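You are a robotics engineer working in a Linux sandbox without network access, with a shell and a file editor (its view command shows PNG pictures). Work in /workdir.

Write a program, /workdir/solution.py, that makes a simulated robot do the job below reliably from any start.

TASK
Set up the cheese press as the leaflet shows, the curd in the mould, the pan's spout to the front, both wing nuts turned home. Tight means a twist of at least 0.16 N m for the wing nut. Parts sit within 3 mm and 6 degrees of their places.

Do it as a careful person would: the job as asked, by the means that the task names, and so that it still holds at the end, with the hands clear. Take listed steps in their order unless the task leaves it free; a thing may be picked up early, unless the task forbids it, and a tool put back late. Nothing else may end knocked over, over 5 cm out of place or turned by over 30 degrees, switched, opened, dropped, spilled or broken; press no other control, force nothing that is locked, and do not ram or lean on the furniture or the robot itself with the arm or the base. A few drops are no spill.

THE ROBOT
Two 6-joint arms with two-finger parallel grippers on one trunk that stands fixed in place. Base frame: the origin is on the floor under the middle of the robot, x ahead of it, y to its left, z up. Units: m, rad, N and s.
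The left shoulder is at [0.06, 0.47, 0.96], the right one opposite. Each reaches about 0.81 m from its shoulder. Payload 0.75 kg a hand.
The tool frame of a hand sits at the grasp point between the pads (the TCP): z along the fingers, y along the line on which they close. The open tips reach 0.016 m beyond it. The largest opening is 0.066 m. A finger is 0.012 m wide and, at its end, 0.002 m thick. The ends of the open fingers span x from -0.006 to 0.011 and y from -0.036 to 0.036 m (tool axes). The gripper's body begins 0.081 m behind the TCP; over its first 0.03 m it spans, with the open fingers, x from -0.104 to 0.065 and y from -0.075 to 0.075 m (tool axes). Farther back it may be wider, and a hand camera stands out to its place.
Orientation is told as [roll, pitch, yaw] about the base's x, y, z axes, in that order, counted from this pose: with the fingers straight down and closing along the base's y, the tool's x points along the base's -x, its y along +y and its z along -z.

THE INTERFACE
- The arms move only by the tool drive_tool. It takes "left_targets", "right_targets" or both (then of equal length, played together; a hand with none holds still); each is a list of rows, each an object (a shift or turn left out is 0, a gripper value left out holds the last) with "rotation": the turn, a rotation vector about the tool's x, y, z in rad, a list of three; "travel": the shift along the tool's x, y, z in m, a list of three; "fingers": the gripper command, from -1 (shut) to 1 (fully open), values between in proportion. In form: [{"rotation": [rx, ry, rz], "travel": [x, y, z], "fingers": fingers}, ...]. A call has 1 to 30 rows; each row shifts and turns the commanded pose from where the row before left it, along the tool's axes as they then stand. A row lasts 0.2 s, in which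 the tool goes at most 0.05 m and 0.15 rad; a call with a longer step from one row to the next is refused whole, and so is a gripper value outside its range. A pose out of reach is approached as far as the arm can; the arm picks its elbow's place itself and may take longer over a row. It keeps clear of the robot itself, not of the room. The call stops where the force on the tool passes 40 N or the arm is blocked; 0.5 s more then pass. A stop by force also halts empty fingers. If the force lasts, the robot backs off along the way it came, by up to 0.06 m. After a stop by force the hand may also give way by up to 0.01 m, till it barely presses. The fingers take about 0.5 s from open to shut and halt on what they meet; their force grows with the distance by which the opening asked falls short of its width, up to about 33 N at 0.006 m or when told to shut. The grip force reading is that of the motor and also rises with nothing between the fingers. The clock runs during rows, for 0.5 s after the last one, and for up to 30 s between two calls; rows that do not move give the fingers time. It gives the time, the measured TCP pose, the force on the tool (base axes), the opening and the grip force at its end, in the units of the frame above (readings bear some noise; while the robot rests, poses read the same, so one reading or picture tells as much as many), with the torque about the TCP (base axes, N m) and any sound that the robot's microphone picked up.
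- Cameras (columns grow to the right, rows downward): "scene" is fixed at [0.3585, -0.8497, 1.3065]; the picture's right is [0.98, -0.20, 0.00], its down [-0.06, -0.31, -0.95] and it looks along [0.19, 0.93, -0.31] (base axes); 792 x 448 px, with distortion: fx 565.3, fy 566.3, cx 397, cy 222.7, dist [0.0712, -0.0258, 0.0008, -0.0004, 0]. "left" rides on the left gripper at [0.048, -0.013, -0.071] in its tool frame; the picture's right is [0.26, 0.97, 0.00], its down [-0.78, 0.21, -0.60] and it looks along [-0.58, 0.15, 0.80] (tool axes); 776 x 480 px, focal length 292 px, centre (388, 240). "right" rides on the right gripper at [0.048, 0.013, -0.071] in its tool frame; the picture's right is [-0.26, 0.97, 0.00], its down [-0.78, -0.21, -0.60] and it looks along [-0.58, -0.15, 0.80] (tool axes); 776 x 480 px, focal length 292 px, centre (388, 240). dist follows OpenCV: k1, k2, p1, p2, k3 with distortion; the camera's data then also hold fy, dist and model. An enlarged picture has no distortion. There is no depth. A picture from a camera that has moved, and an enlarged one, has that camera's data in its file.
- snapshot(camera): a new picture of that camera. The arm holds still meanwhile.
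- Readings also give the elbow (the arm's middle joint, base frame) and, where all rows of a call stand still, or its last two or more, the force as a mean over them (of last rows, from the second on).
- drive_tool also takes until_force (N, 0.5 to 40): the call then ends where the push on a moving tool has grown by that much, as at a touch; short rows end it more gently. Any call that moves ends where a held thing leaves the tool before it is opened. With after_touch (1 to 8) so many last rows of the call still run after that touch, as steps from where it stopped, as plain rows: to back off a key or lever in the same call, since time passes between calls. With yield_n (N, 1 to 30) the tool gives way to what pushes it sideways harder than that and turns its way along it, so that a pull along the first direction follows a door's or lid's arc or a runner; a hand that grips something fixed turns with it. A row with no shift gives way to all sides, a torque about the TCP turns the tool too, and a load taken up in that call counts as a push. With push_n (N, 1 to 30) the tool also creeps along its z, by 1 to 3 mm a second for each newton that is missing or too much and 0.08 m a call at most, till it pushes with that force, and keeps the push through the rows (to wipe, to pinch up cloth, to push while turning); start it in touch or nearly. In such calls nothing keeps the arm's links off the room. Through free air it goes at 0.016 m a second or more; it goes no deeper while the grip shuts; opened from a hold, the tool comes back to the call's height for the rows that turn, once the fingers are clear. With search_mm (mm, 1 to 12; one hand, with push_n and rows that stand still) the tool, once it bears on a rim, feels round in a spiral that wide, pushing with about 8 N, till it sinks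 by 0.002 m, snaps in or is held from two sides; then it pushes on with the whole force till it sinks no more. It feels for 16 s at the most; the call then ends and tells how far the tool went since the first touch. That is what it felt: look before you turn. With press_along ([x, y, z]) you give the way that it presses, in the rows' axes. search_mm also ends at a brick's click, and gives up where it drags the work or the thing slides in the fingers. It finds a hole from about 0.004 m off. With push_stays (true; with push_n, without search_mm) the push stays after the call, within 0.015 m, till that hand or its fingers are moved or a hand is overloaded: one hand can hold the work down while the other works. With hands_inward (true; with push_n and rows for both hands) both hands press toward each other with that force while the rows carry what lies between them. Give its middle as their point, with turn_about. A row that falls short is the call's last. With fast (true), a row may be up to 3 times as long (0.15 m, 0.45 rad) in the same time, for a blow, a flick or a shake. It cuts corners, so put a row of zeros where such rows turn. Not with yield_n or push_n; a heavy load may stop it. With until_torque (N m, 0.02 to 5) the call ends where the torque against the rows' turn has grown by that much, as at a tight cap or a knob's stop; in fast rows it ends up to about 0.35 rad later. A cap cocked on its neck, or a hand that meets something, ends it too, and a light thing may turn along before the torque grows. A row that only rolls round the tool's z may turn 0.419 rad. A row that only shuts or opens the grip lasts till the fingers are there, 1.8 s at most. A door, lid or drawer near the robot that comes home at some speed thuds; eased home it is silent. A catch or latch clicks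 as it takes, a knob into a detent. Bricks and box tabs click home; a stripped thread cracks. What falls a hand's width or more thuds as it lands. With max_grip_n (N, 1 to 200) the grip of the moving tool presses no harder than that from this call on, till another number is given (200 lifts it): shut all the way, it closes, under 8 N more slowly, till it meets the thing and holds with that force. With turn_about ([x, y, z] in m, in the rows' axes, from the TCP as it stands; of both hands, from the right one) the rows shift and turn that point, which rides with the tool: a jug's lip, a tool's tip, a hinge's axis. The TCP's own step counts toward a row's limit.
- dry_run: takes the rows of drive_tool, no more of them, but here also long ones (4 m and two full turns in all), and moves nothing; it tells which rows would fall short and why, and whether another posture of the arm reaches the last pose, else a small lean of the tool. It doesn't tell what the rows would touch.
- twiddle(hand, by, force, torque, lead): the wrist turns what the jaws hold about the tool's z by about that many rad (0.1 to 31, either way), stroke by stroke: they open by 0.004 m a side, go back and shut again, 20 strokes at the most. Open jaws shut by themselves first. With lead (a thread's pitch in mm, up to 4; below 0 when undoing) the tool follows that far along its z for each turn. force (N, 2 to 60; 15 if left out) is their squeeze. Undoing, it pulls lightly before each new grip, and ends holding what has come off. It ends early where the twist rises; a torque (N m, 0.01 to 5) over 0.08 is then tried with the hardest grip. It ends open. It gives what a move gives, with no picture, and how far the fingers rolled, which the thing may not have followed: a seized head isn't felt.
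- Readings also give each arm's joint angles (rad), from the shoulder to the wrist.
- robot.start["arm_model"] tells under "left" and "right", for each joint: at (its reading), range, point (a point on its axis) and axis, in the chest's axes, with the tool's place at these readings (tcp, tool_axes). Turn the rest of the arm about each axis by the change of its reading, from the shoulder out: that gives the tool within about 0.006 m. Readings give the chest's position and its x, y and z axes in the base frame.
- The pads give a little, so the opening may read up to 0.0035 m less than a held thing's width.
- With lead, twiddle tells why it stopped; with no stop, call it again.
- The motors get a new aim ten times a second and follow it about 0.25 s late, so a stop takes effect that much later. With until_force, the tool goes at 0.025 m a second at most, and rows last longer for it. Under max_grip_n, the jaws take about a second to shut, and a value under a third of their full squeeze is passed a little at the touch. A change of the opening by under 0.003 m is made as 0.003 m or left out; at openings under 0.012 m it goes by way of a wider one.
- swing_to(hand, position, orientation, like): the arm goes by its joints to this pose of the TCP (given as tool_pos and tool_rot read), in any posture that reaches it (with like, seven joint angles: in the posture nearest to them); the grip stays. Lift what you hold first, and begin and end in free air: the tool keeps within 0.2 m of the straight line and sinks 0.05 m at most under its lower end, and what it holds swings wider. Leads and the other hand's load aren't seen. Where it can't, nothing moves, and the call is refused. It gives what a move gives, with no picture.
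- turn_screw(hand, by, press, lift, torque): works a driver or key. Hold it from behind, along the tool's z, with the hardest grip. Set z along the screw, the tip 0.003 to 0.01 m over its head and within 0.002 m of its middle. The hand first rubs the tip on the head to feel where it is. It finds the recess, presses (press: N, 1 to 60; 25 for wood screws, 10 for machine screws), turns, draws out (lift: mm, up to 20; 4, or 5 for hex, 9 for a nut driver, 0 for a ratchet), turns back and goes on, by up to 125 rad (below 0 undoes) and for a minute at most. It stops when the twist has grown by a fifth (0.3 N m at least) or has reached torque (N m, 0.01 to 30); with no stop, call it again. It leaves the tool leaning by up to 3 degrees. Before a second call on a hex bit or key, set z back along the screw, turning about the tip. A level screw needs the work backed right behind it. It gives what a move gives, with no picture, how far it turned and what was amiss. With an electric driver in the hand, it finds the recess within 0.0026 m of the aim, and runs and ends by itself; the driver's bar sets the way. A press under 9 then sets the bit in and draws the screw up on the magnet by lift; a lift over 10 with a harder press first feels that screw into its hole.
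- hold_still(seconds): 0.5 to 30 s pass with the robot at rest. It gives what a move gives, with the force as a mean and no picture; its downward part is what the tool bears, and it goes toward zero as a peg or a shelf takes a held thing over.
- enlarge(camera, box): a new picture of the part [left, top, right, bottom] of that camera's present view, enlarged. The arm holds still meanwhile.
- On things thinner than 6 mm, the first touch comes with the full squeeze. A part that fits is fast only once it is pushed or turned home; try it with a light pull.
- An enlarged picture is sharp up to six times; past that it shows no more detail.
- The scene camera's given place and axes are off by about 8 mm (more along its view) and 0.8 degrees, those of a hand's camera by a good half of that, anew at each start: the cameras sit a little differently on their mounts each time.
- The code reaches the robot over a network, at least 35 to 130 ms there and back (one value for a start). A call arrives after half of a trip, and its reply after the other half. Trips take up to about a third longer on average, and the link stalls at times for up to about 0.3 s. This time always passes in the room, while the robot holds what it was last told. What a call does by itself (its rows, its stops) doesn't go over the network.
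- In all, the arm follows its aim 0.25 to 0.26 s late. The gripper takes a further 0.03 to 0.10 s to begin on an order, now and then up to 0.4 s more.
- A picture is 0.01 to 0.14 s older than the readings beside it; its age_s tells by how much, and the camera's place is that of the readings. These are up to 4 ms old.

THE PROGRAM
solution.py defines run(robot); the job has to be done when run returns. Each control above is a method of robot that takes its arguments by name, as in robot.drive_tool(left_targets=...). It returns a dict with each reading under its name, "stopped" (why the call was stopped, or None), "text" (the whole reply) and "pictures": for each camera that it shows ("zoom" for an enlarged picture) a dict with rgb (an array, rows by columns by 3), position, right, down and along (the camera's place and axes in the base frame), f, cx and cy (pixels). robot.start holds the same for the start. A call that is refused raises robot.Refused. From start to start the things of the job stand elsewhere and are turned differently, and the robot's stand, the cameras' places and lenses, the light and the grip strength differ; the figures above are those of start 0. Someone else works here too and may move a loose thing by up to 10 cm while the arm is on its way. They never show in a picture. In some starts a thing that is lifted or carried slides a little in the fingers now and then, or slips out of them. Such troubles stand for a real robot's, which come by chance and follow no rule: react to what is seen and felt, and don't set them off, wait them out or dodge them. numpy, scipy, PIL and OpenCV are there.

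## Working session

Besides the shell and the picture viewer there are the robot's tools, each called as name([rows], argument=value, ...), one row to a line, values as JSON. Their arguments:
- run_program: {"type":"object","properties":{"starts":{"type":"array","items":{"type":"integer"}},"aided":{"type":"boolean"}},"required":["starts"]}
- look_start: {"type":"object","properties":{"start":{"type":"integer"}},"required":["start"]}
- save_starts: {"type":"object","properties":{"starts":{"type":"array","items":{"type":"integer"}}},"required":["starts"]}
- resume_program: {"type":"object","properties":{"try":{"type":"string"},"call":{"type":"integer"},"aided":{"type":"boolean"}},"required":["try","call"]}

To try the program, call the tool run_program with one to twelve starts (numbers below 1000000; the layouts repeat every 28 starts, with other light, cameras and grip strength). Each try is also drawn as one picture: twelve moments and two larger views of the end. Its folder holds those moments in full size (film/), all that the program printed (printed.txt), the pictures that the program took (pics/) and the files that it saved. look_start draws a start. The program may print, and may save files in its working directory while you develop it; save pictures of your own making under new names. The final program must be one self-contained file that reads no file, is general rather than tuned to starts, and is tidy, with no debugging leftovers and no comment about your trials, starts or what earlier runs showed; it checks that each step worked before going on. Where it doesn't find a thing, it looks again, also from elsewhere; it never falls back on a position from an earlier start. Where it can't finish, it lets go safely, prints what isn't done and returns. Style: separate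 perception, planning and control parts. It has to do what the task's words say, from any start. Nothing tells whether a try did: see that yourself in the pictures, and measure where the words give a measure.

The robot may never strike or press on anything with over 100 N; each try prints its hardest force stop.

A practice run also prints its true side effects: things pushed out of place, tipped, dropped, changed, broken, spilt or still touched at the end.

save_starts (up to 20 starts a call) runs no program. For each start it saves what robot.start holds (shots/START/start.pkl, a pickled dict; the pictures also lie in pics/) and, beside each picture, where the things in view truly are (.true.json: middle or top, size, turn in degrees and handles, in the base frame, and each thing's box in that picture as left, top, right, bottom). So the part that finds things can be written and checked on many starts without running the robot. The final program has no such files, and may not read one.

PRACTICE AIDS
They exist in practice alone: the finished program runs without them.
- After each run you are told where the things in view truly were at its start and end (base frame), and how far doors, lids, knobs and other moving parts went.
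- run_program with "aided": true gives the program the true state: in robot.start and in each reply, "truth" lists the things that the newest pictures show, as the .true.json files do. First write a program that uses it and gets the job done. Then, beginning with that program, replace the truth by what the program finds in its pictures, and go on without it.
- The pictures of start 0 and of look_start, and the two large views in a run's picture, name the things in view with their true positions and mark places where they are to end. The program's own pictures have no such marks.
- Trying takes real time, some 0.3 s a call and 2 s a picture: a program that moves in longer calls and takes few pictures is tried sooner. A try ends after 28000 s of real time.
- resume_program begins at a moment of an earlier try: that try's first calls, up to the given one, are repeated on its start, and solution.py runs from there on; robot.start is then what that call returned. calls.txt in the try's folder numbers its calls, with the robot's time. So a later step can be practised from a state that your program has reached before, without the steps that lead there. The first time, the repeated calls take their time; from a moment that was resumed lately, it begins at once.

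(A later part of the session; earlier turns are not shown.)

```bash
cd /workdir && cat src/c_vision.py src/d_calibration.py src/e_search.py
```

```text
# ======================================================================================
# PERCEPTION
# ======================================================================================

class View:
    """A picture and the pose of the camera that took it."""

    def __init__(self, picture, pose):
        self.rgb = np.ascontiguousarray(picture["rgb"], np.uint8)
        self.focal, self.centre = picture["f"], np.array([picture["cx"], picture["cy"]]) - PIXEL_CENTRE
        self.size = np.array(self.rgb.shape[1::-1])
        self.pose = pose
        self.blockers = []
        self._blurred = {}

    @property
    def eye(self):
        return place_of(self.pose)

    def project(self, points):
        local = carry(invert(self.pose), points)
        depth = np.maximum(local[..., 2], 1e-3)
        return local[..., :2] / depth[..., None] * self.focal + self.centre, depth

    def rays(self, pixels):
        flat = (pixels - self.centre) / self.focal
        return np.concatenate([flat, np.ones_like(flat[..., :1])], -1) @ self.pose[:3, :3].T

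    def on_level(self, pixels, height):
        rays = self.rays(pixels)
        return self.eye + rays * (height - self.eye[2]) / np.minimum(rays[..., 2:], -1e-3)

    def frames(self, pixels, margin=2):
        return ((pixels >= margin) & (pixels < self.size - 1 - margin)).all(-1)

    def shows(self, points, bodies=()):
        """Which points lie in the picture with neither the fingers nor a body in front."""
        shown = self.frames(self.project(points)[0])
        for shape, pose in itertools.chain(self.blockers, bodies):
            if shown.any():
                eye = carry(invert(pose), self.eye)
                rays = (points[shown] - self.eye) @ pose[:3, :3]
                shown[shown] = shape.entry(eye, rays) > 1 - 0.6 * MM / norm(rays, axis=1)
        return shown

    def colours(self, pixels, blur=1.0):
        """The colours at a table of pixels."""
        level = max(0, round(2 * math.log2(blur)))
        if level not in self._blurred:
            self._blurred[level] = cv2.GaussianBlur(np.float32(self.rgb), (0, 0), 0.7 * 2 ** (level / 2))
        return cv2.remap(self._blurred[level], np.float32(pixels), None, cv2.INTER_LINEAR,
                         borderMode=cv2.BORDER_REPLICATE)


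def blank_view(pose):
    """What a hand camera would frame from a pose."""
    return View({"rgb": np.zeros((*PICTURE_SIZE[::-1], 3), np.uint8), "f": FOCAL_LENGTH,
                 "cx": PICTURE_SIZE[0] / 2, "cy": PICTURE_SIZE[1] / 2}, pose)


TONES = np.float32([[0.2, 0.3, 0.1], [1.5, -1.5, 0], [0, 1.2, -1.2]]).T
PIXEL_CENTRE = 0.5


# ---- Fitting a shape's edges to pictures ----------------------------------------------

@dataclass
class EdgeTrace:
    """Contrast across the expected edges of a body, sampled along their normals."""
    gain: np.ndarray
    stride: np.ndarray
    contrast: np.ndarray
    weight: np.ndarray

    SAMPLES = 9

    def peaks(self):
        """Where contrast peaks (in strides off the expected edge), and how strongly."""
        before, here, after = self.contrast[:, :-2], self.contrast[:, 1:-1], self.contrast[:, 2:]
        peak = (here > before) & (here >= after)
        offset = np.where(peak, 0.5 * (before - after) / np.minimum(before - 2 * here + after, -1e-9), 0)
        return np.arange(1 - self.SAMPLES, self.SAMPLES) + offset, peak * here ** 2 / (here ** 2 + 0.05 ** 2)


def visible_edges(view, shape, pose, others=(), step=None):
    eye = carry(invert(pose), view.eye)
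    step = step or min(shape.radius / 20, max(0.1, norm(eye - shape.centre) - shape.radius) * 12 / view.focal)
    points, directions = shape.edges(eye, step)
    points, directions = carry(pose, points), directions @ pose[:3, :3].T
    shown = view.shows(points, [(shape, pose), *others])
    return points[shown], directions[shown]


def trace_edges(view, points, directions, pivot, reach):
    pixels, depth = view.project(points)
    tangent = view.project(points + 0.1 * MM * directions)[0] - pixels
    weight = np.minimum(1, norm(tangent, axis=1) * depth / (0.1 * MM * view.focal))
    tangent = unit(tangent)
    normal = tangent[:, ::-1] * [1, -1]
    stride = max(0.7, reach * view.focal / np.median(depth) / (EdgeTrace.SAMPLES - 1))
    across = np.arange(-EdgeTrace.SAMPLES - 1, EdgeTrace.SAMPLES + 2) * stride
    table = pixels[:, None] + across[:, None] * normal[:, None]
    colours = np.array([view.colours(table + k * max(1.5, stride) * tangent[:, None], stride) for k in (-1, 0, 1)])
    left, middle, right = colours / np.exp(np.log(colours[1] + 20).mean(1, keepdims=True)) @ TONES
    mean = (left + middle + right) / 3
    contrast = norm(mean[:, 2:] - mean[:, :-2], axis=2) - 0.5 * norm(left - right, axis=2)[:, 1:-1]
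    local = np.c_[normal * view.focal, -(normal * (pixels - view.centre)).sum(1)] / depth[:, None]
    pull = local @ view.pose[:3, :3].T / stride
    gain = np.c_[pull, np.cross(points - place_of(pivot), pull)].reshape(-1, 2, 3) @ pivot[:3, :3]
    return EdgeTrace(gain.reshape(-1, 6), stride * depth / view.focal, np.maximum(contrast, 0), weight)


def trace_body(views, shape, pose, pivot, reach, others=(), step=None):
    traces = []
    for view in views:
        points, directions = visible_edges(view, shape, pose, others, step)
        if len(points) > 5:
            traces.append(vars(trace_edges(view, points, directions, pivot, reach)).values())
    return EdgeTrace(*joined(traces)) if traces else None


def matched_edges(trace, step, tolerance):
    """For each point the offset of the most likely edge, and the trust in it."""
    offsets, strength = trace.peaks()
    likelihood = strength * np.exp(-0.5 * ((offsets - (trace.gain @ step)[:, None]) / tolerance) ** 2)
    best = likelihood.argmax(1)[:, None]
    return np.take_along_axis(offsets, best, 1)[:, 0], np.take_along_axis(likelihood, best, 1)[:, 0] * trace.weight


def best_jump(trace, spread):
    """The one of many trial steps that lays the most edges on contrast."""
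    limit = np.minimum(2.5 * spread, (trace.SAMPLES - 1) / np.maximum(np.percentile(abs(trace.gain), 90, axis=0), 1e-9))
    trials = np.random.default_rng(0).uniform(-1, 1, (1200, 6)) * limit
    trials[:400] *= np.linspace(0, 1, 400)[:, None]
    keep = slice(None, None, 1 + len(trace.gain) // 600)
    worth = np.pad(trace.contrast[keep] / (trace.contrast[keep] + 0.1) * trace.weight[keep, None], ((0, 0), (1, 1)))
    column = np.clip(np.rint(trials @ trace.gain[keep].T) + trace.SAMPLES + 1, 0, worth.shape[1] - 1).astype(int)
    return trials[worth[np.arange(len(worth)), column].sum(1).argmax()]


def fit_pose(views, shape, pose, spread, reaches, pivot=None, others=()):
    """Moves a body until its edges lie on those in the pictures.

    The spread tells how far off the pose may be along and about the axes of the pivot; the reaches how
    far edges are looked for, round by round. Returns the pose and the share of edges that were found.
    """
    pivot = shift(carry(pose, shape.centre)) if pivot is None else pivot
    spread, held = np.maximum(spread, 1e-6), invert(pivot) @ pose
    total, support = np.zeros(6), 0.0
    for number, reach in enumerate(reaches):
        moved = pivot @ nudge(total)
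        trace = trace_body(views, shape, moved @ held, moved, reach, others)
        if trace is None:
            return pose, 0.0
        step = best_jump(trace, spread) if number == 0 else np.zeros(6)
        for tolerance in (2.5, 2.0, 1.5, 1.2, 1.0):
            offset, trust = matched_edges(trace, step, tolerance)
            weighted = trace.gain.T * trust * min(60 / len(trust), 0.4)
            step = np.linalg.solve(weighted @ trace.gain + np.diag(spread ** -2), weighted @ offset - total / spread ** 2)
        total = difference(pivot, moved @ nudge(step))
        support = matched_edges(trace, step, 1.2)[1].sum() / trace.weight.sum()
    return pivot @ nudge(total) @ held, support


def seek_pose(views, shape, pose, spread, reaches, pivot=None, others=()):
    """Like fit_pose; where that finds few edges, it is tried again from guesses round the first."""
    best = fit_pose(views, shape, pose, spread, reaches, pivot, others)
    if best[1] < 0.5 and reaches[0] > 5 * MM:
        pivot = shift(carry(pose, shape.centre)) if pivot is None else pivot
        for step in np.random.default_rng(0).choice([-1.5, 0, 1.5], (8, 6)) * spread:
            guess = pivot @ nudge(step) @ invert(pivot)
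            other = fit_pose(views, shape, guess @ pose, spread, reaches, guess @ pivot, others)
            best = other if other[1] > best[1] + 0.04 else best
    return best


# ---- Calibration: the cameras against the fingers, the joints against the counter's speckles ----

class Shot(View):
    """A picture of a hand camera, with the joint readings at which it was taken."""

    def __init__(self, picture, arm):
        super().__init__(picture, None)
        told = shift(picture["position"])
        axes = np.stack([picture["right"], picture["down"], picture["along"]], 1)
        told[:3, :3] = Rotation.from_matrix(axes).as_matrix()
        self.arm, self.opening = arm, arm.opening
        self.reading = joint_angles(arm.shoulder, told @ invert(CAMERA_MOUNT[arm.side]))
        self.calibrate()

    def calibrate(self):
        self.tool = tool_pose(self.arm.shoulder, self.reading + self.arm.offsets)
        self.pose = self.tool @ self.arm.mount
        self.blockers = [(fingers_shape(self.opening), self.tool)]

    def in_hand(self):
        """The same picture, with the tool frame for its world."""
        view = copy.copy(self)
        view.pose, view.blockers = self.arm.mount, [(fingers_shape(self.opening), HOME)]
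        return view

    def free_of_fingers(self):
        mask = np.full(self.rgb.shape[:2], 255, np.uint8)
        for solid in fingers_shape(self.opening).solids:
            outline = self.project(carry(self.tool, solid.corners))[0].clip(-9000, 9000)
            cv2.fillConvexPoly(mask, cv2.convexHull(outline.astype(np.int32)), 0)
        return cv2.erode(mask, np.ones((7, 7), np.uint8))


def calibrate_camera(arm, shots):
    views = [shot.in_hand() for shot in shots]
    for view in views:
        view.blockers = []
    spread = np.r_[[4 * MM] * 3, [0.6 * DEG] * 3]
    fits = [fit_pose(views, FingerEdges(shots[0].opening), shift(guess * MM), spread,
                     np.array([6, 3, 1.5, 1, 0.5, 0.5]) * MM, pivot=arm.mount)
            for guess in np.r_[[[0, 0, 0]], 5 * np.eye(3), -5 * np.eye(3), np.outer([10, -10], arm.mount[:3, 2])]]
    fingers, support = max(fits, key=lambda fit: fit[1])
    arm.mount = invert(fingers) @ arm.mount
    return support


class Chart:
    """A level patch of the workplace as a picture from straight above."""

    def __init__(self, low, high, cell):
        self.low, self.cell = np.array(low, float), cell
        rows, columns = np.ceil((np.array(high) - low) / cell).astype(int)
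        self.spots = self.spot(np.stack(np.meshgrid(np.arange(columns), np.arange(rows)), -1))

    def spot(self, pixels):
        return self.low + np.asarray(pixels)[..., ::-1] * self.cell

    def pixel(self, spots):
        return ((np.asarray(spots)[..., :2] - self.low) / self.cell)[..., ::-1]

    def lookup(self, shot, height):
        """The shot's pixel for each spot on a level, and how steeply it is seen there (0: not at all)."""
        points = np.dstack([self.spots, np.full(self.spots.shape[:2], height)])
        pixels = shot.project(points)[0].astype(np.float32)
        seen = cv2.remap(shot.free_of_fingers(), pixels, None, cv2.INTER_NEAREST) > 0
        return pixels, np.float32(seen * (shot.eye[2] - height) / norm(points - shot.eye, axis=-1))


WORKPLACE = ([0.2, -0.85], [0.9, 0.85])
USUAL_COUNTER_HEIGHT = 0.91


def speckles(shot, chart, height):
    pixels, steepness = chart.lookup(shot, height)
    grey = cv2.remap(cv2.cvtColor(shot.rgb, cv2.COLOR_RGB2GRAY), pixels, None, cv2.INTER_LINEAR)
    mask = cv2.erode(np.uint8(steepness > 0.6), np.ones((11, 11), np.uint8))
    sift = cv2.SIFT_create(2500, contrastThreshold=0.012)
    unique = {point.pt: point for point in sift.detect(grey, mask) if point.size < 8}
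    points, looks = sift.compute(grey, [cv2.KeyPoint(*point.pt, point.size, 0) for point in unique.values()])
    return chart.spot(np.reshape([point.pt for point in points], (-1, 2))), looks


def common_speckles(first, second):
    """The same spots of the counter in two charts, which may lie some centimetres apart."""
    (spots_a, looks_a), (spots_b, looks_b) = first, second
    if min(len(spots_a), len(spots_b)) < 20:
        return None
    near = np.uint8(cdist(spots_a, spots_b) < 0.09)
    matches = cv2.BFMatcher().knnMatch(looks_a, looks_b, 2, near)
    pairs = np.array([(m[0].queryIdx, m[0].trainIdx) for m in matches
                      if len(m) == 2 and m[0].distance < 0.75 * m[1].distance])
    if len(pairs) < 20:
        return None
    a, b = spots_a[pairs[:, 0]], spots_b[pairs[:, 1]]
    agree = cv2.findHomography(a, b, cv2.RANSAC, 1.2 * MM)[1].ravel() > 0
    keep = np.flatnonzero(agree)[::1 + agree.sum() // 50]
    return (a[keep], b[keep]) if agree.sum() >= 15 else None


def calibrate_joints(arms, shots):
    """Finds the joints' offsets and the counter's height; returns that height and the misfit left."""
    chart = Chart(*WORKPLACE, 1.2 * MM)
    features = [speckles(shot, chart, USUAL_COUNTER_HEIGHT) for shot in shots]
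    owners, rays = [], []
    for i, j in itertools.combinations(range(len(shots)), 2):
        common = common_speckles(features[i], features[j])
        if common is not None:
            owners += [(i, j)] * len(common[0])
            rays.append([carry(invert(shots[k].pose), np.insert(spots, 2, USUAL_COUNTER_HEIGHT, axis=1))
                         for k, spots in zip((i, j), common)])
    if len(owners) < 200:
        raise Trouble("the counter shows too little pattern to calibrate the arms")
    owners, rays = np.array(owners).T, np.concatenate(rays, axis=1)
    arm_of = [arms.index(shot.arm) for shot in shots]
    shoulders, mounts = np.array([arm.shoulder for arm in arms]), np.array([arm.mount for arm in arms])
    readings = np.array([shot.reading for shot in shots])
    jitter = np.r_[[0.1 * MM] * 3, [0.5e-3] * 3]
    spread = np.r_[0.03, np.tile(np.r_[0.02, 0.02, 0.02, 0.06, 0.03, 0.06, [0.15 * MM] * 3, [1.5e-3] * 3], len(arms)),
                   np.tile(jitter, len(shots))]

    def unpack(x):
        x = x * spread
        per_arm, per_shot = x[1:1 + 12 * len(arms)].reshape(-1, 12), x[1 + 12 * len(arms):].reshape(-1, 6)
        return USUAL_COUNTER_HEIGHT + x[0], per_arm[:, :6], mounts @ nudge(per_arm[:, 6:]), nudge(per_shot)

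    def gaps(x):
        height, offsets, cameras, shakes = unpack(x)
        poses = (tool_pose(shoulders[arm_of], readings + offsets[arm_of]) @ cameras[arm_of] @ shakes)[owners]
        ways = np.einsum("...ij,...j->...i", poses[..., :3, :3], rays)
        spots = poses[..., :2, 3] + ways[..., :2] * (height - poses[..., 2:3, 3]) / ways[..., 2:]
        return spots[0] - spots[1]

    x = np.zeros(len(spread))
    for tolerance in np.array([40, 10, 4, 2, 1, 0.6, 0.6, 0.6]) * MM:
        gap = gaps(x)
        weight = np.repeat(1 / (1 + (gap ** 2).sum(1) / tolerance ** 2) / tolerance, 2)
        slope = np.stack([(gaps(x + step) - gap).ravel() * 1e3 for step in 1e-3 * np.eye(len(x))], 1) * weight[:, None]
        x -= np.linalg.solve(slope.T @ slope + np.eye(len(x)), slope.T @ (gap.ravel() * weight) + x)
    height, offsets, cameras, _ = unpack(x)
    for arm, offset, camera in zip(arms, offsets, cameras):
        arm.offsets, arm.mount = offset, camera
    for shot in shots:
        shot.calibrate()
    return height, np.median(norm(gaps(x), axis=1))


# ---- Finding things: colours say where to look, edges say what is there -----------------

# The mean and the spread of a material's log brightness, warmth and purple tint.
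MATERIALS = {"dark": [(4.0, -0.03, -0.01), (0.35, 0.08, 0.03)], "board": [(4.35, 0.34, 0.07), (0.3, 0.1, 0.035)],
             "wood": [(4.95, 0.25, -0.06), (0.3, 0.06, 0.03)], "brass": [(4.4, 0.52, -0.23), (0.5, 0.13, 0.08)],
             "curd": [(5.2, 0.1, -0.07), (0.25, 0.045, 0.025)], "green": [(4.8, -0.07, -0.45), (0.3, 0.07, 0.1)],
             "blue": [(4.7, -0.45, -0.03), (0.3, 0.09, 0.04)], "pale": [(4.95, 0.01, 0.0), (0.4, 0.06, 0.025)]}


def material_odds(rgb):
    """How likely each pixel shows each material (0 to 255); the picture's greys set its white balance."""
    tone = np.log(cv2.GaussianBlur(np.float32(rgb), (0, 0), 1.3) + 8) @ np.float32([[0, 0.5, 0.5], [1, 0, -1], [0, -0.5, 0.5]])
    for _ in range(2):
        tone[..., 1:] -= np.median(tone[norm(tone[..., 1:], axis=-1) < 0.2][::20, 1:], axis=0)
    odds = np.array([(1 + np.square((tone - mean) / spread) @ np.float32([1 / 8] * 3)) ** -6
                     for mean, spread in np.float32([*MATERIALS.values()])])
    odds = dict(zip(MATERIALS, odds / (odds.sum(0) + 1e-5)))
    grey = np.float32(rgb[..., 1])
    glitter = cv2.GaussianBlur(abs(grey - cv2.GaussianBlur(grey, (0, 0), 2)), (0, 0), 2)
    odds["coil"] = (odds["pale"] + odds["dark"]) * glitter ** 2 / (glitter ** 2 + 16 ** 2)
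    return {material: np.uint8(255 * share) for material, share in odds.items()}


def best_views(shots, point, count):
    """The shots that show a point largest and most from above."""
    shown = [shot for shot in shots if shot.shows(point[None])[0]]
    return sorted(shown, key=lambda shot: -shot.focal * (shot.eye - point)[2] / norm(shot.eye - point) ** 2)[:count]


def edge_support(views, shape, pose, others=()):
    trace = trace_body(views, shape, pose, pose, 2 * MM, others)
    return matched_edges(trace, np.zeros(6), 1.2)[1].sum() / trace.weight.sum() if trace else 0.0


def stencil(shape, orientation, cell):
    """Weighs a shape's outline from above against a band round it."""
    half = math.ceil(shape.radius / cell) + 6
    spots = (np.indices((2 * half + 1,) * 2).reshape(2, -1).T - half) * cell
    rays = np.insert(spots, 2, -50, axis=1) @ orientation[:3, :3]
    inside = np.float32(np.isfinite(shape.entry(shape.centre + 50 * orientation[2, :3], rays))).reshape(2 * half + 1, -1)
    band = cv2.dilate(inside, np.ones((11, 11))) - cv2.dilate(inside, np.ones((3, 3)))
    return inside / inside.sum() - band / band.sum()


class Survey:
    """What a number of shots agree to show of the workplace."""
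    CELL, LOW = 2 * MM, 16 * MM

    def __init__(self, shots, height):
        self.shots, self.height, self.chart = shots, height, Chart(*WORKPLACE, self.CELL)
        self.odds = [material_odds(shot.rgb) for shot in shots]
        self.levels = {}

    def share(self, material, level=LOW):
        """The share of a material in the views of each spot on a level above the counter."""
        if level not in self.levels:
            votes, total = 0, 0.02
            for shot, odds in zip(self.shots, self.odds):
                pixels, steepness = self.chart.lookup(shot, self.height + level)
                weight = (steepness > 0.4) * steepness ** 4
                votes += weight * np.array([cv2.remap(layer, pixels, None, cv2.INTER_LINEAR) for layer in odds.values()])
                total += weight
            self.levels[level] = dict(zip(self.odds[0], votes / total / 255))
        return self.levels[level][material]

    def guesses(self, kind):
        """Likely poses of a thing by its colour and outline, with their scores."""
        coarse = math.ceil(kind.shape.radius / 0.045)
        for rest in kind.rests:
            stature = np.ptp(carry(rest, kind.shape.corners)[:, 2])
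            share = self.share(kind.material)
            if 0.036 < stature < 0.1:
                share = np.minimum(share, self.share(kind.material, round(stature, 2)))
            share = cv2.blur(share, (coarse, coarse))[::coarse, ::coarse]
            pattern = stencil(kind.shape, rest, coarse * self.CELL)
            period = 2 * math.pi if rest is ON_ITS_SIDE else kind.period
            yaws = np.arange(0, period + 1e-6, min(0.3, 0.012 / kind.shape.radius))
            scores = np.array([cv2.filter2D(share, -1, cv2.warpAffine(
                pattern, cv2.getRotationMatrix2D((len(pattern) // 2,) * 2, yaw / DEG, 1), pattern.shape)) for yaw in yaws])
            best = scores.max(0)
            for row, column in np.argwhere((best == cv2.dilate(best, np.ones((11, 11)))) & (best > 0.08)):
                pose = turn(Z, yaws[scores[:, row, column].argmax()]) @ rest @ shift(-kind.shape.centre)
                foot = self.height - carry(pose, kind.shape.corners)[:, 2].min()
                yield best[row, column], shift([*self.chart.spots[row * coarse, column * coarse], foot]) @ pose
```

```bash
cd /workdir && cat src/f_world.py src/m_control.py
```

```text
# ---- What is known of the workplace ------------------------------------------------------

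@dataclass(eq=False)
class Thing:
    kind: Kind
    pose: np.ndarray

    @property
    def body(self):
        return self.kind.shape, self.pose

    @property
    def centre(self):
        return carry(self.pose, self.kind.shape.centre)

    @property
    def corners(self):
        return carry(self.pose, self.kind.shape.corners)

    def distance(self, points):
        return self.kind.shape.distance(carry(invert(self.pose), points))


@dataclass
class Load:
    """A held thing: its pose in the tool frame and its width there; its pose when it last slid, and how well it was seen."""
    thing: Thing
    pose: np.ndarray
    width: float
    anchor: np.ndarray = None
    support: float = 0.5


class World:
    """The counter, the things on it and the backdrop: the leaflet and whatever else stands behind the work."""
    BACKDROP_SLOPE = 0.4

    def __init__(self, height):
        self.height, self.things, self.fixtures = height, [], []
        self.seated = {}
        self.front, self.side = None, None
        self.chart, self.backdrop = None, None

    def all(self, kind):
        return [thing for thing in self.things if thing.kind is kind]

    @property
    def base(self):
        return self.all(BASE)[0]

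    @property
    def press(self):
        return [self.base, *self.seated.values()]

    def part(self, kind):
        return next(part for part in self.press if part.kind is kind)

    def move_press(self, pose):
        """Takes the parts that are seated along with the base."""
        for part in self.seated.values():
            part.pose = levelled(pose) @ invert(self.base.pose) @ part.pose
        self.base.pose = levelled(pose)

    def with_pose(self, thing, pose):
        """A copy in which one thing stands elsewhere."""
        world = copy.copy(self)
        world.things = [Thing(other.kind, pose) if other is thing else other for other in self.things]
        return world

    def bodies(self, without=()):
        return [thing.body for thing in self.things if thing not in without] + self.fixtures

    def ground(self, points):
        """The height of the counter, board, rest or plinth under points."""
        points = np.atleast_2d(points)
        floors = [board.body for board in self.all(BOARD)] + [(PLINTH, base.pose) for base in self.all(BASE)]
        heights = np.full(len(points), self.height)
        for shape, pose in floors + [body for body in self.fixtures if body[0] is RESTS]:
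            top = shape.corners[:, 2].max()
            probes = carry(invert(pose), points) * [1, 1, 0] + (top - MM) * Z
            heights = np.where(shape.distance(probes) < 0, np.maximum(heights, self.height + top), heights)
        return heights

    def room_behind(self, points):
        """How far points are from the backdrop."""
        if self.backdrop is None:
            return np.ones(len(points))
        sheared = points[:, :2] - np.outer(points[:, 2] - self.height, [self.BACKDROP_SLOPE, 0])
        return map_coordinates(self.backdrop, self.chart.pixel(sheared).T[::-1], order=0, mode="nearest")

    def has_room_for(self, thing):
        """Whether a thing could be there: near the boards, before the backdrop and in no other thing."""
        centre = thing.centre[None]
        for other in self.things:
            solid = {BOARD: None, BASE: PLINTH}.get(other.kind, other.kind.shape.hull)
            if solid and Placed(solid, other.pose).distance(centre)[0] < (-5 if other.kind is BASE else 6) * MM:
                return False
        if self.backdrop is None:
            return centre[0, 0] < 0.7
        return (self.room_behind(centre)[0] > -0.05 and centre[0, 0] > self.front - 0.02
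                and min(board.distance(centre)[0] for board in self.all(BOARD)) < 0.22)

    def chart_counter(self, survey):
        """Finds the counter's edges, which are a little beyond the boards, and the backdrop."""
        self.chart, dark = survey.chart, survey.share("dark", 0)
        spots = np.dstack([self.chart.spots, np.full(self.chart.spots.shape[:2], self.height + 5 * MM)])
        x, y = spots[:, 0, 0], spots[0, :, 1]
        near, self.side = np.min([board.corners[:, :2].min(0) for board in self.all(BOARD)], 0)
        beyond = (np.median(dark[:, abs(y) < 0.3], axis=1) < 0.5) & (x < near - 0.01)
        self.front = np.clip(x[beyond].max(initial=0), near - 0.045, near - 0.012)
        known = np.min([thing.distance(spots.reshape(-1, 3)) for thing in self.things], 0).reshape(dark.shape) < 8 * MM
        behind = np.outer(x > min(board.centre[0] for board in self.all(BOARD)) + 0.135, y > self.side - 0.07)
        foreign = cv2.morphologyEx(np.uint8((dark < 0.25) & behind & ~known), cv2.MORPH_OPEN, np.ones((15, 15)))
        foreign = cv2.morphologyEx(np.maximum.accumulate(foreign, 0), cv2.MORPH_CLOSE, np.ones((1, 41)))
        self.backdrop = (distance_transform_edt(1 - foreign) - distance_transform_edt(foreign)) * self.chart.cell

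    def chart_fixtures(self, survey):
        """One of the boards carries two rests and two stakes."""
        wood = survey.share("wood", 20 * MM)
        marks = np.array([solid.corners.mean(0) for solid in STAKES.solids + RESTS.solids])
        marks = np.r_[marks[:2], marks[2:] + 16 * MM * X, marks[2:] - 16 * MM * X]
        poses = [board.pose @ turn(Z, angle) for board in self.all(BOARD) for angle in (0, math.pi)]
        pose = max(poses, key=lambda pose: np.median(map_coordinates(wood, survey.chart.pixel(carry(pose, marks)).T[::-1])))
        self.fixtures = [(RESTS, pose), (STAKES, pose)]


SURE, DOUBTFUL = 0.48, 0.25


def measure_afresh(world, shots, kind, pose):
    """Fits a thing from a rough guess; returns it with the share of its edges that were found."""
    shape, centre = kind.shape, carry(pose, kind.shape.centre)
    ground = world.ground(centre)[0]
    pose = shift((ground - world.height) * Z) @ pose
    views, others = best_views(shots, np.array([*centre[:2], ground + 0.01]), 5), world.bodies(world.all(BOARD))
    propped = world.ground(carry(pose, shape.corners * 1.1)).max() > ground and kind not in (BASE, BOARD)
    tilt = 10 * DEG if propped or slant(pose) > 1 else 1 * DEG
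    reach = np.clip(shape.radius / 4, 6 * MM, 12 * MM)
    spread = np.r_[reach / 2, reach / 2, 4 * MM if propped else 1 * MM, tilt, tilt, 10 * DEG]
    pose, support = fit_pose(views, shape, pose, spread, [reach, reach / 2, 3 * MM], others=others)
    if kind.period == 2 * math.pi:
        pose = max(pose @ turn(Z, circle(40)), key=lambda turned: edge_support(views, shape, turned, others))
    pose, support = fit_pose(views, shape, pose, spread / 2, np.array([4, 2, 1.5]) * MM, others=others)
    shown, whole = (sum(len(visible_edges(view, shape, pose, hiding)[0]) for view in views) for hiding in (others, ()))
    return Thing(kind, pose), support * min(1, len(views) / 2, 1.5 * shown / max(whole, 1))


def search(world, survey, kind, near=None):
    """Things of a kind that are not yet known, with their support: first the sure ones, then the doubtful."""
    doubtful = []
    for _, pose in sorted(survey.guesses(kind), key=lambda guess: -guess[0]):
        guess = Thing(kind, pose)
        if world.has_room_for(guess) and (near is None or norm(guess.centre[:2] - near[:2]) < 0.2):
            thing, support = measure_afresh(world, survey.shots, kind, pose)
            if support > SURE and world.has_room_for(thing):
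                yield thing, support
            else:
                doubtful.append((thing, support))
            if len(doubtful) > 0.6 / kind.shape.radius:
                break
    for thing, support in sorted(doubtful, key=lambda find: -find[1])[:4]:
        if support > DOUBTFUL and world.has_room_for(thing):
            yield thing, support


# ---- Keeping track of things ---------------------------------------------------------------

SEEN, FAINT = 0.3, 0.22


def doubt(across, upward, tilt, spin):
    """How far a pose may be off, from millimetres and degrees."""
    return np.array([across * MM, across * MM, upward * MM, tilt * DEG, tilt * DEG, spin * DEG])


def narrowing(reach):
    """Search widths that halve down to a millimetre."""
    return [*reach * MM / 2.0 ** np.arange(math.ceil(math.log2(reach))), MM]


def measure_thing(world, shots, thing, spread, reach, enough=SEEN):
    """Corrects the pose of a thing from pictures; false if they do not show it there.

    The pan's heading hangs on its shiny spout alone, so it is left to measure_heading.
    """
    others = world.bodies([thing, *world.all(BOARD), *[shot.arm.load.thing for shot in shots if shot.arm.load]])
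    middle = shift(carry(thing.pose, thing.kind.shape.centre * Z))
    spread = spread * [1, 1, 1, 1, 1, thing.kind is not PAN]
    pose, support = seek_pose(shots, *thing.body, spread, narrowing(reach), middle, others)
    if support > enough:
        thing.pose = pose
    return support > enough


def measure_on_guide(world, shot, thing, way):
    """Finds a thing that was let go over its seat: there, or hung up on its way down; false if it is not seen."""
    others, fits = world.bodies([thing, *world.all(BOARD)]), []
    for lift in np.arange(0, way + 6 * MM, 6 * MM):
        pose = shift(lift * Z) @ thing.pose
        spread = doubt(2, 1.5, 5 if lift else 2, 3 * (thing.kind is not PAN))
        pose, support = fit_pose([shot], thing.kind.shape, pose, spread, narrowing(5), shift(place_of(pose)), others)
        fits.append((pose, support - 0.06 * (lift > 0)))
        if support > SURE:
            break
    pose, support = max(fits, key=lambda fit: fit[1])
    if support > FAINT:
        thing.pose = pose
    return support > FAINT


def measure_heading(shots, thing, others, span):
    """Turns a round thing about its axis until its spout, tab or wings lie where the pictures show them."""
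    feature = Shape(*thing.kind.shape.solids[1:])
    turned = thing.pose @ turn(Z, np.linspace(-span, span, 73))
    scores = [edge_support(shots, feature, pose, [(thing.kind.shape, pose), *others]) for pose in turned]
    thing.pose = turned[np.convolve(scores, [1, 2, 1], "same").argmax()]


def measure_press(world, shots, spread, reach, pivot=None):
    """Corrects the pose of the base with all that is seated on it; false if the pictures do not show it there."""
    whole = Shape(*[Placed(part.kind.shape, invert(world.base.pose) @ part.pose) for part in world.press])
    others = world.bodies([*world.press, *world.all(BOARD), *[shot.arm.load.thing for shot in shots if shot.arm.load]])
    pose, support = seek_pose(shots, whole, world.base.pose, spread, narrowing(reach), pivot, others)
    if support > SEEN:
        world.move_press(pose)
    return support > SEEN


def measure_nut(world, shot, nut):
    """Corrects the place of the press at one rod, and the height and heading of the nut on it."""
    if not measure_press(world, [shot], doubt(1.5, 1, 0, 0), 4):
        return False
    measure_heading([shot], nut, [], 90 * DEG)
    return measure_thing(world, [shot], nut, doubt(0.1, 0.7, 0, 3), 2)


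def measure_load(shot, load):
    """Corrects the pose of a thing in the fingers; false if it is not seen."""
    shape, views, pivot = load.thing.kind.shape, [shot.in_hand()], shift(FINGER_TIP - 4 * MM * Z)
    scale, guess = np.repeat([MM, DEG], 3), load.pose if load.anchor is None else load.anchor
    pose, support = fit_pose(views, shape, guess, scale * [2, 1, 2, 2, 4, 2], narrowing(3), pivot)
    slid = load.anchor is None
    if support < max(SEEN, 0.9 * load.support):
        other = seek_pose(views, shape, load.pose, scale * [5, 1, 5, 3, 10, 3], narrowing(10), pivot)
        if other[1] > support + 0.05:
            (pose, support), slid = other, True
    if support > FAINT:
        load.pose, load.anchor, load.support = pose, pose if slid else guess, support
    return support > FAINT


def lettering(shot, base, side):
    """How much busier the middle of a long side of the plinth is than its ends."""
    x, z = np.meshgrid(np.arange(-100, 100, 0.4), np.arange(9, 18, 0.4))
    points = carry(base.pose, np.stack([x, np.full_like(x, side * 80), z], -1) * MM)
    strip = shot.colours(shot.project(points)[0]).mean((0, 2))
    busy = abs(np.log(strip / np.convolve(strip, np.ones(15) / 15, "same")))
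    return np.median(busy[abs(x[0]) < 48]) / np.median(busy[(abs(x[0]) > 60) & (abs(x[0]) < 95)])


# ======================================================================================
# CONTROL
# ======================================================================================

class Stopped(Trouble):
    """The robot ended a move early."""


class Arm:
    """One arm with its calibration. Postures are true joint angles: readings plus offsets."""

    FRICTION = np.array([2.8, 2.2, 7.8, 0.8, 2.0, 1.8]) * 1e-3
    FRICTION_BY_LOAD = np.array([0, 0.67, 0, 0.3, 0.7, 0])
    FINGERS_DOWN = turn(Y, math.pi)

    def __init__(self, robot, side):
        self.robot, self.side = robot, side
        self.mirror = np.array([-1, 1, 1, -1, 1, -1] if side == "left" else [1] * 6)
        self.shoulder = np.array(robot.start["chest position"]) + [0.06, -0.47 * self.mirror[0], 0]
        self.offsets, self.mount = np.zeros(6), CAMERA_MOUNT[side]
        self.trim, self.load = np.zeros(6), None
        self.note(robot.start)
        self.aim, self.aim_is_known = self.reading, False

    def note(self, reply):
        tool = shift(reply[f"{self.side}_tool_pos"]) @ self.FINGERS_DOWN
        tool[:3, :3] = Rotation.from_euler("xyz", reply[f"{self.side}_tool_rot"]).as_matrix() @ tool[:3, :3]
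        coarse = np.delete(reply[f"{self.side}_joint angles"], 2) * self.mirror
        fine = joint_angles(self.shoulder, tool)
        self.reading = fine if np.all(abs(fine - coarse) < 0.01) else coarse
        self.opening = reply[f"{self.side}_width"]
        self.force = np.array(reply[f"{self.side}_force"])
        self.moment = np.array(reply[f"{self.side}_moment"])

    @property
    def q(self):
        return self.reading + self.offsets

    @property
    def tool(self):
        return tool_pose(self.shoulder, self.q)

    def posture(self, tool):
        return joint_angles(self.shoulder, tool)

    def sag(self, q):
        """How far gravity pulls each joint from its aim."""
        upper, fore, wrist, tool = link_poses(self.shoulder, q)
        hand, arm = tool[..., :3, 2], fore[..., :3, 2]
        levers = [0 * hand, 2.5 * hand + 8.3 * arm + 15.3 * upper[..., :3, :3] @ unit(UPPER_ARM),
                  1.1 * hand + 8.7 * arm, 9.8 * hand, 3.8 * hand, -1.7 * tool[..., :3, 0]]
        axes = [0 * hand, upper[..., :3, 1], upper[..., :3, 1], arm, wrist[..., :3, 1], hand]
        return 1e-3 * np.stack([(np.cross(lever, -Z) * axis).sum(-1) for lever, axis in zip(levers, axes)], -1)

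    def swing(self, q):
        """An absolute move through free air, after which the motors' aim is known."""
        aim = q - self.offsets - self.sag(q)
        tool = tool_pose(self.shoulder, aim)
        turned = Rotation.from_matrix((tool @ self.FINGERS_DOWN)[:3, :3]).as_euler("xyz")
        self.note(self.robot.swing_to(hand=self.side, position=place_of(tool).tolist(), orientation=turned.tolist(),
                                      like=np.insert(aim * self.mirror, 2, 0).tolist()))
        self.aim, self.aim_is_known = aim, True

    def paced(self, path, speed):
        """Postures along a path, one for each row, easing in and out."""
        tools = tool_pose(self.shoulder, path)
        steps = difference(tools[:-1], tools[1:])
        rows = np.maximum(norm(steps[:, :3], axis=1) / (0.2 * speed), norm(steps[:, 3:], axis=1) / min(0.28, 1.4 * speed))
        rows = np.r_[0, np.cumsum(np.maximum(rows, abs(np.diff(path, axis=0)).max(1) / 0.3) + 1e-9)]
        count = math.ceil(rows[-1]) + (2 if rows[-1] > 1 else 0)
        pace = np.minimum(np.minimum(np.arange(1, count + 1) / 2, np.arange(count, 0, -1) / 3), 1)
        marks = np.cumsum(pace) / pace.sum() * rows[-1]
        return np.stack([np.interp(marks, rows, column) for column in path.T], 1)

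    def aims(self, postures):
        """The aims that take the arm through postures: each joint is led by its sag and its friction."""
        last, way, ways = self.q, np.zeros(6), []
        for q in postures:
            moving = abs(q - last) > 7e-4
            way, last = np.where(moving, np.sign(q - last), way), np.where(moving, q, last)
            ways.append(way)
        sag = self.sag(postures)
        return postures - self.offsets - sag + self.trim + np.array(ways) * (self.FRICTION + self.FRICTION_BY_LOAD * abs(sag))

    def send(self, aims, fingers=None, **options):
        """Plays joint aims as rows; raises Stopped where the robot ends them early."""
        for first in range(0, len(aims), 30):
            chunk = np.concatenate([[self.aim], aims[first:first + 30]])
            tools = tool_pose(self.shoulder, chunk)
            steps = difference(tools[:-1], tools[1:])
            rows = [{"travel": step[:3].tolist(), "rotation": step[3:].tolist()} for step in steps]
            if fingers is not None:
                rows[0]["fingers"] = float(np.clip(2 * fingers / FULL_OPENING - 1, -1, 1))
            if norm(steps[:, :3], axis=1).max() > 0.049 or norm(steps[:, 3:], axis=1).max() > 0.149:
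                options["fast"] = True
            reply = self.robot.drive_tool(**{f"{self.side}_targets": rows}, **options)
            self.note(reply)
            self.aim = chunk[-1]
            if reply["stopped"] or "out of reach" in reply["text"]:
                self.aim, self.aim_is_known = self.reading, False
                raise Stopped(f"the {self.side} arm was stopped: {reply['stopped'] or 'out of reach'}")

    def follow(self, legs, speed, rest=0, **options):
        """Goes along chains of postures, slowing down between them, and rests for some rows."""
        if np.isnan(np.concatenate(legs)).any():
            raise Trouble(f"the {self.side} arm does not reach there")
        starts = [self.q] + [leg[-1] for leg in legs]
        aims = self.aims(np.concatenate([self.paced(np.r_[[start], leg], speed) for start, leg in zip(starts, legs)]))
        self.send(np.concatenate([aims, aims[-1:].repeat(rest, 0)]), **options)

    def go(self, postures, speed=0.26):
        """Goes from posture to posture by even turns of the joints."""
        if not self.aim_is_known:
            self.swing(self.q)
        self.trim = np.zeros(6)
        self.follow([np.linspace(a, b, 12)[1:] for a, b in itertools.pairwise([self.q, *postures])], speed, rest=1)

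    def glide(self, tool, speed=0.08):
        """Moves the tool along a straight line."""
        step = difference(self.tool, tool)
        shares = np.linspace(0, 1, 2 + int(norm(step[:3]) / 0.01 + norm(step[3:]) / 0.05))[1:]
        path = self.posture(self.tool @ nudge(shares[:, None] * step))
        if not abs(np.diff(np.r_[[self.q], path], axis=0)).max() < 0.6:
            raise Trouble(f"the {self.side} arm does not reach there")
        self.follow([path], speed, rest=1)

    def settle(self, tool, tolerance=0.8 * MM):
        """Glides to a pose in free air and makes up for what the arm falls short; its height matters least."""
        for _ in range(4):
            self.glide(tool)
            self.trim += 0.4 * (self.posture(tool) - self.q).clip(-0.008, 0.008)
            if norm((place_of(self.tool) - place_of(tool)) * [1, 1, 0.6]) < tolerance:
                break

    def relax(self):
        """Stops pulling or pushing."""
        self.send((self.reading - self.sag(self.q))[None].repeat(2, 0))

    def open(self, opening):
        self.load = None
        self.send(self.aim[None], opening)

    def shut(self, force=200):
        self.send(self.aim[None], 0, max_grip_n=force)

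    def grips(self, width):
        """Whether the opening is that of a thing so wide, which may give a little."""
        return max(0.25 * MM, 0.85 * width - 4 * MM) < self.opening < width + 5 * MM

    def snapshot(self):
        return Shot(self.robot.snapshot(camera=self.side)["pictures"][self.side], self)

    def close_up(self, points, margin=1.15):
        """An enlarged picture round the given points."""
        pixels = blank_view(self.tool @ self.mount).project(points)[0].clip(0, PICTURE_SIZE)
        size = PICTURE_SIZE * np.clip((np.ptp(pixels, axis=0) / PICTURE_SIZE).max() * margin + 0.04, 1 / 6, 1)
        corner = ((pixels.min(0) + pixels.max(0) - size) / 2).clip(0, PICTURE_SIZE - size)
        window = np.r_[corner, corner + size].round().astype(int).tolist()
        return Shot(self.robot.enlarge(camera=self.side, box=window)["pictures"]["zoom"], self)
```

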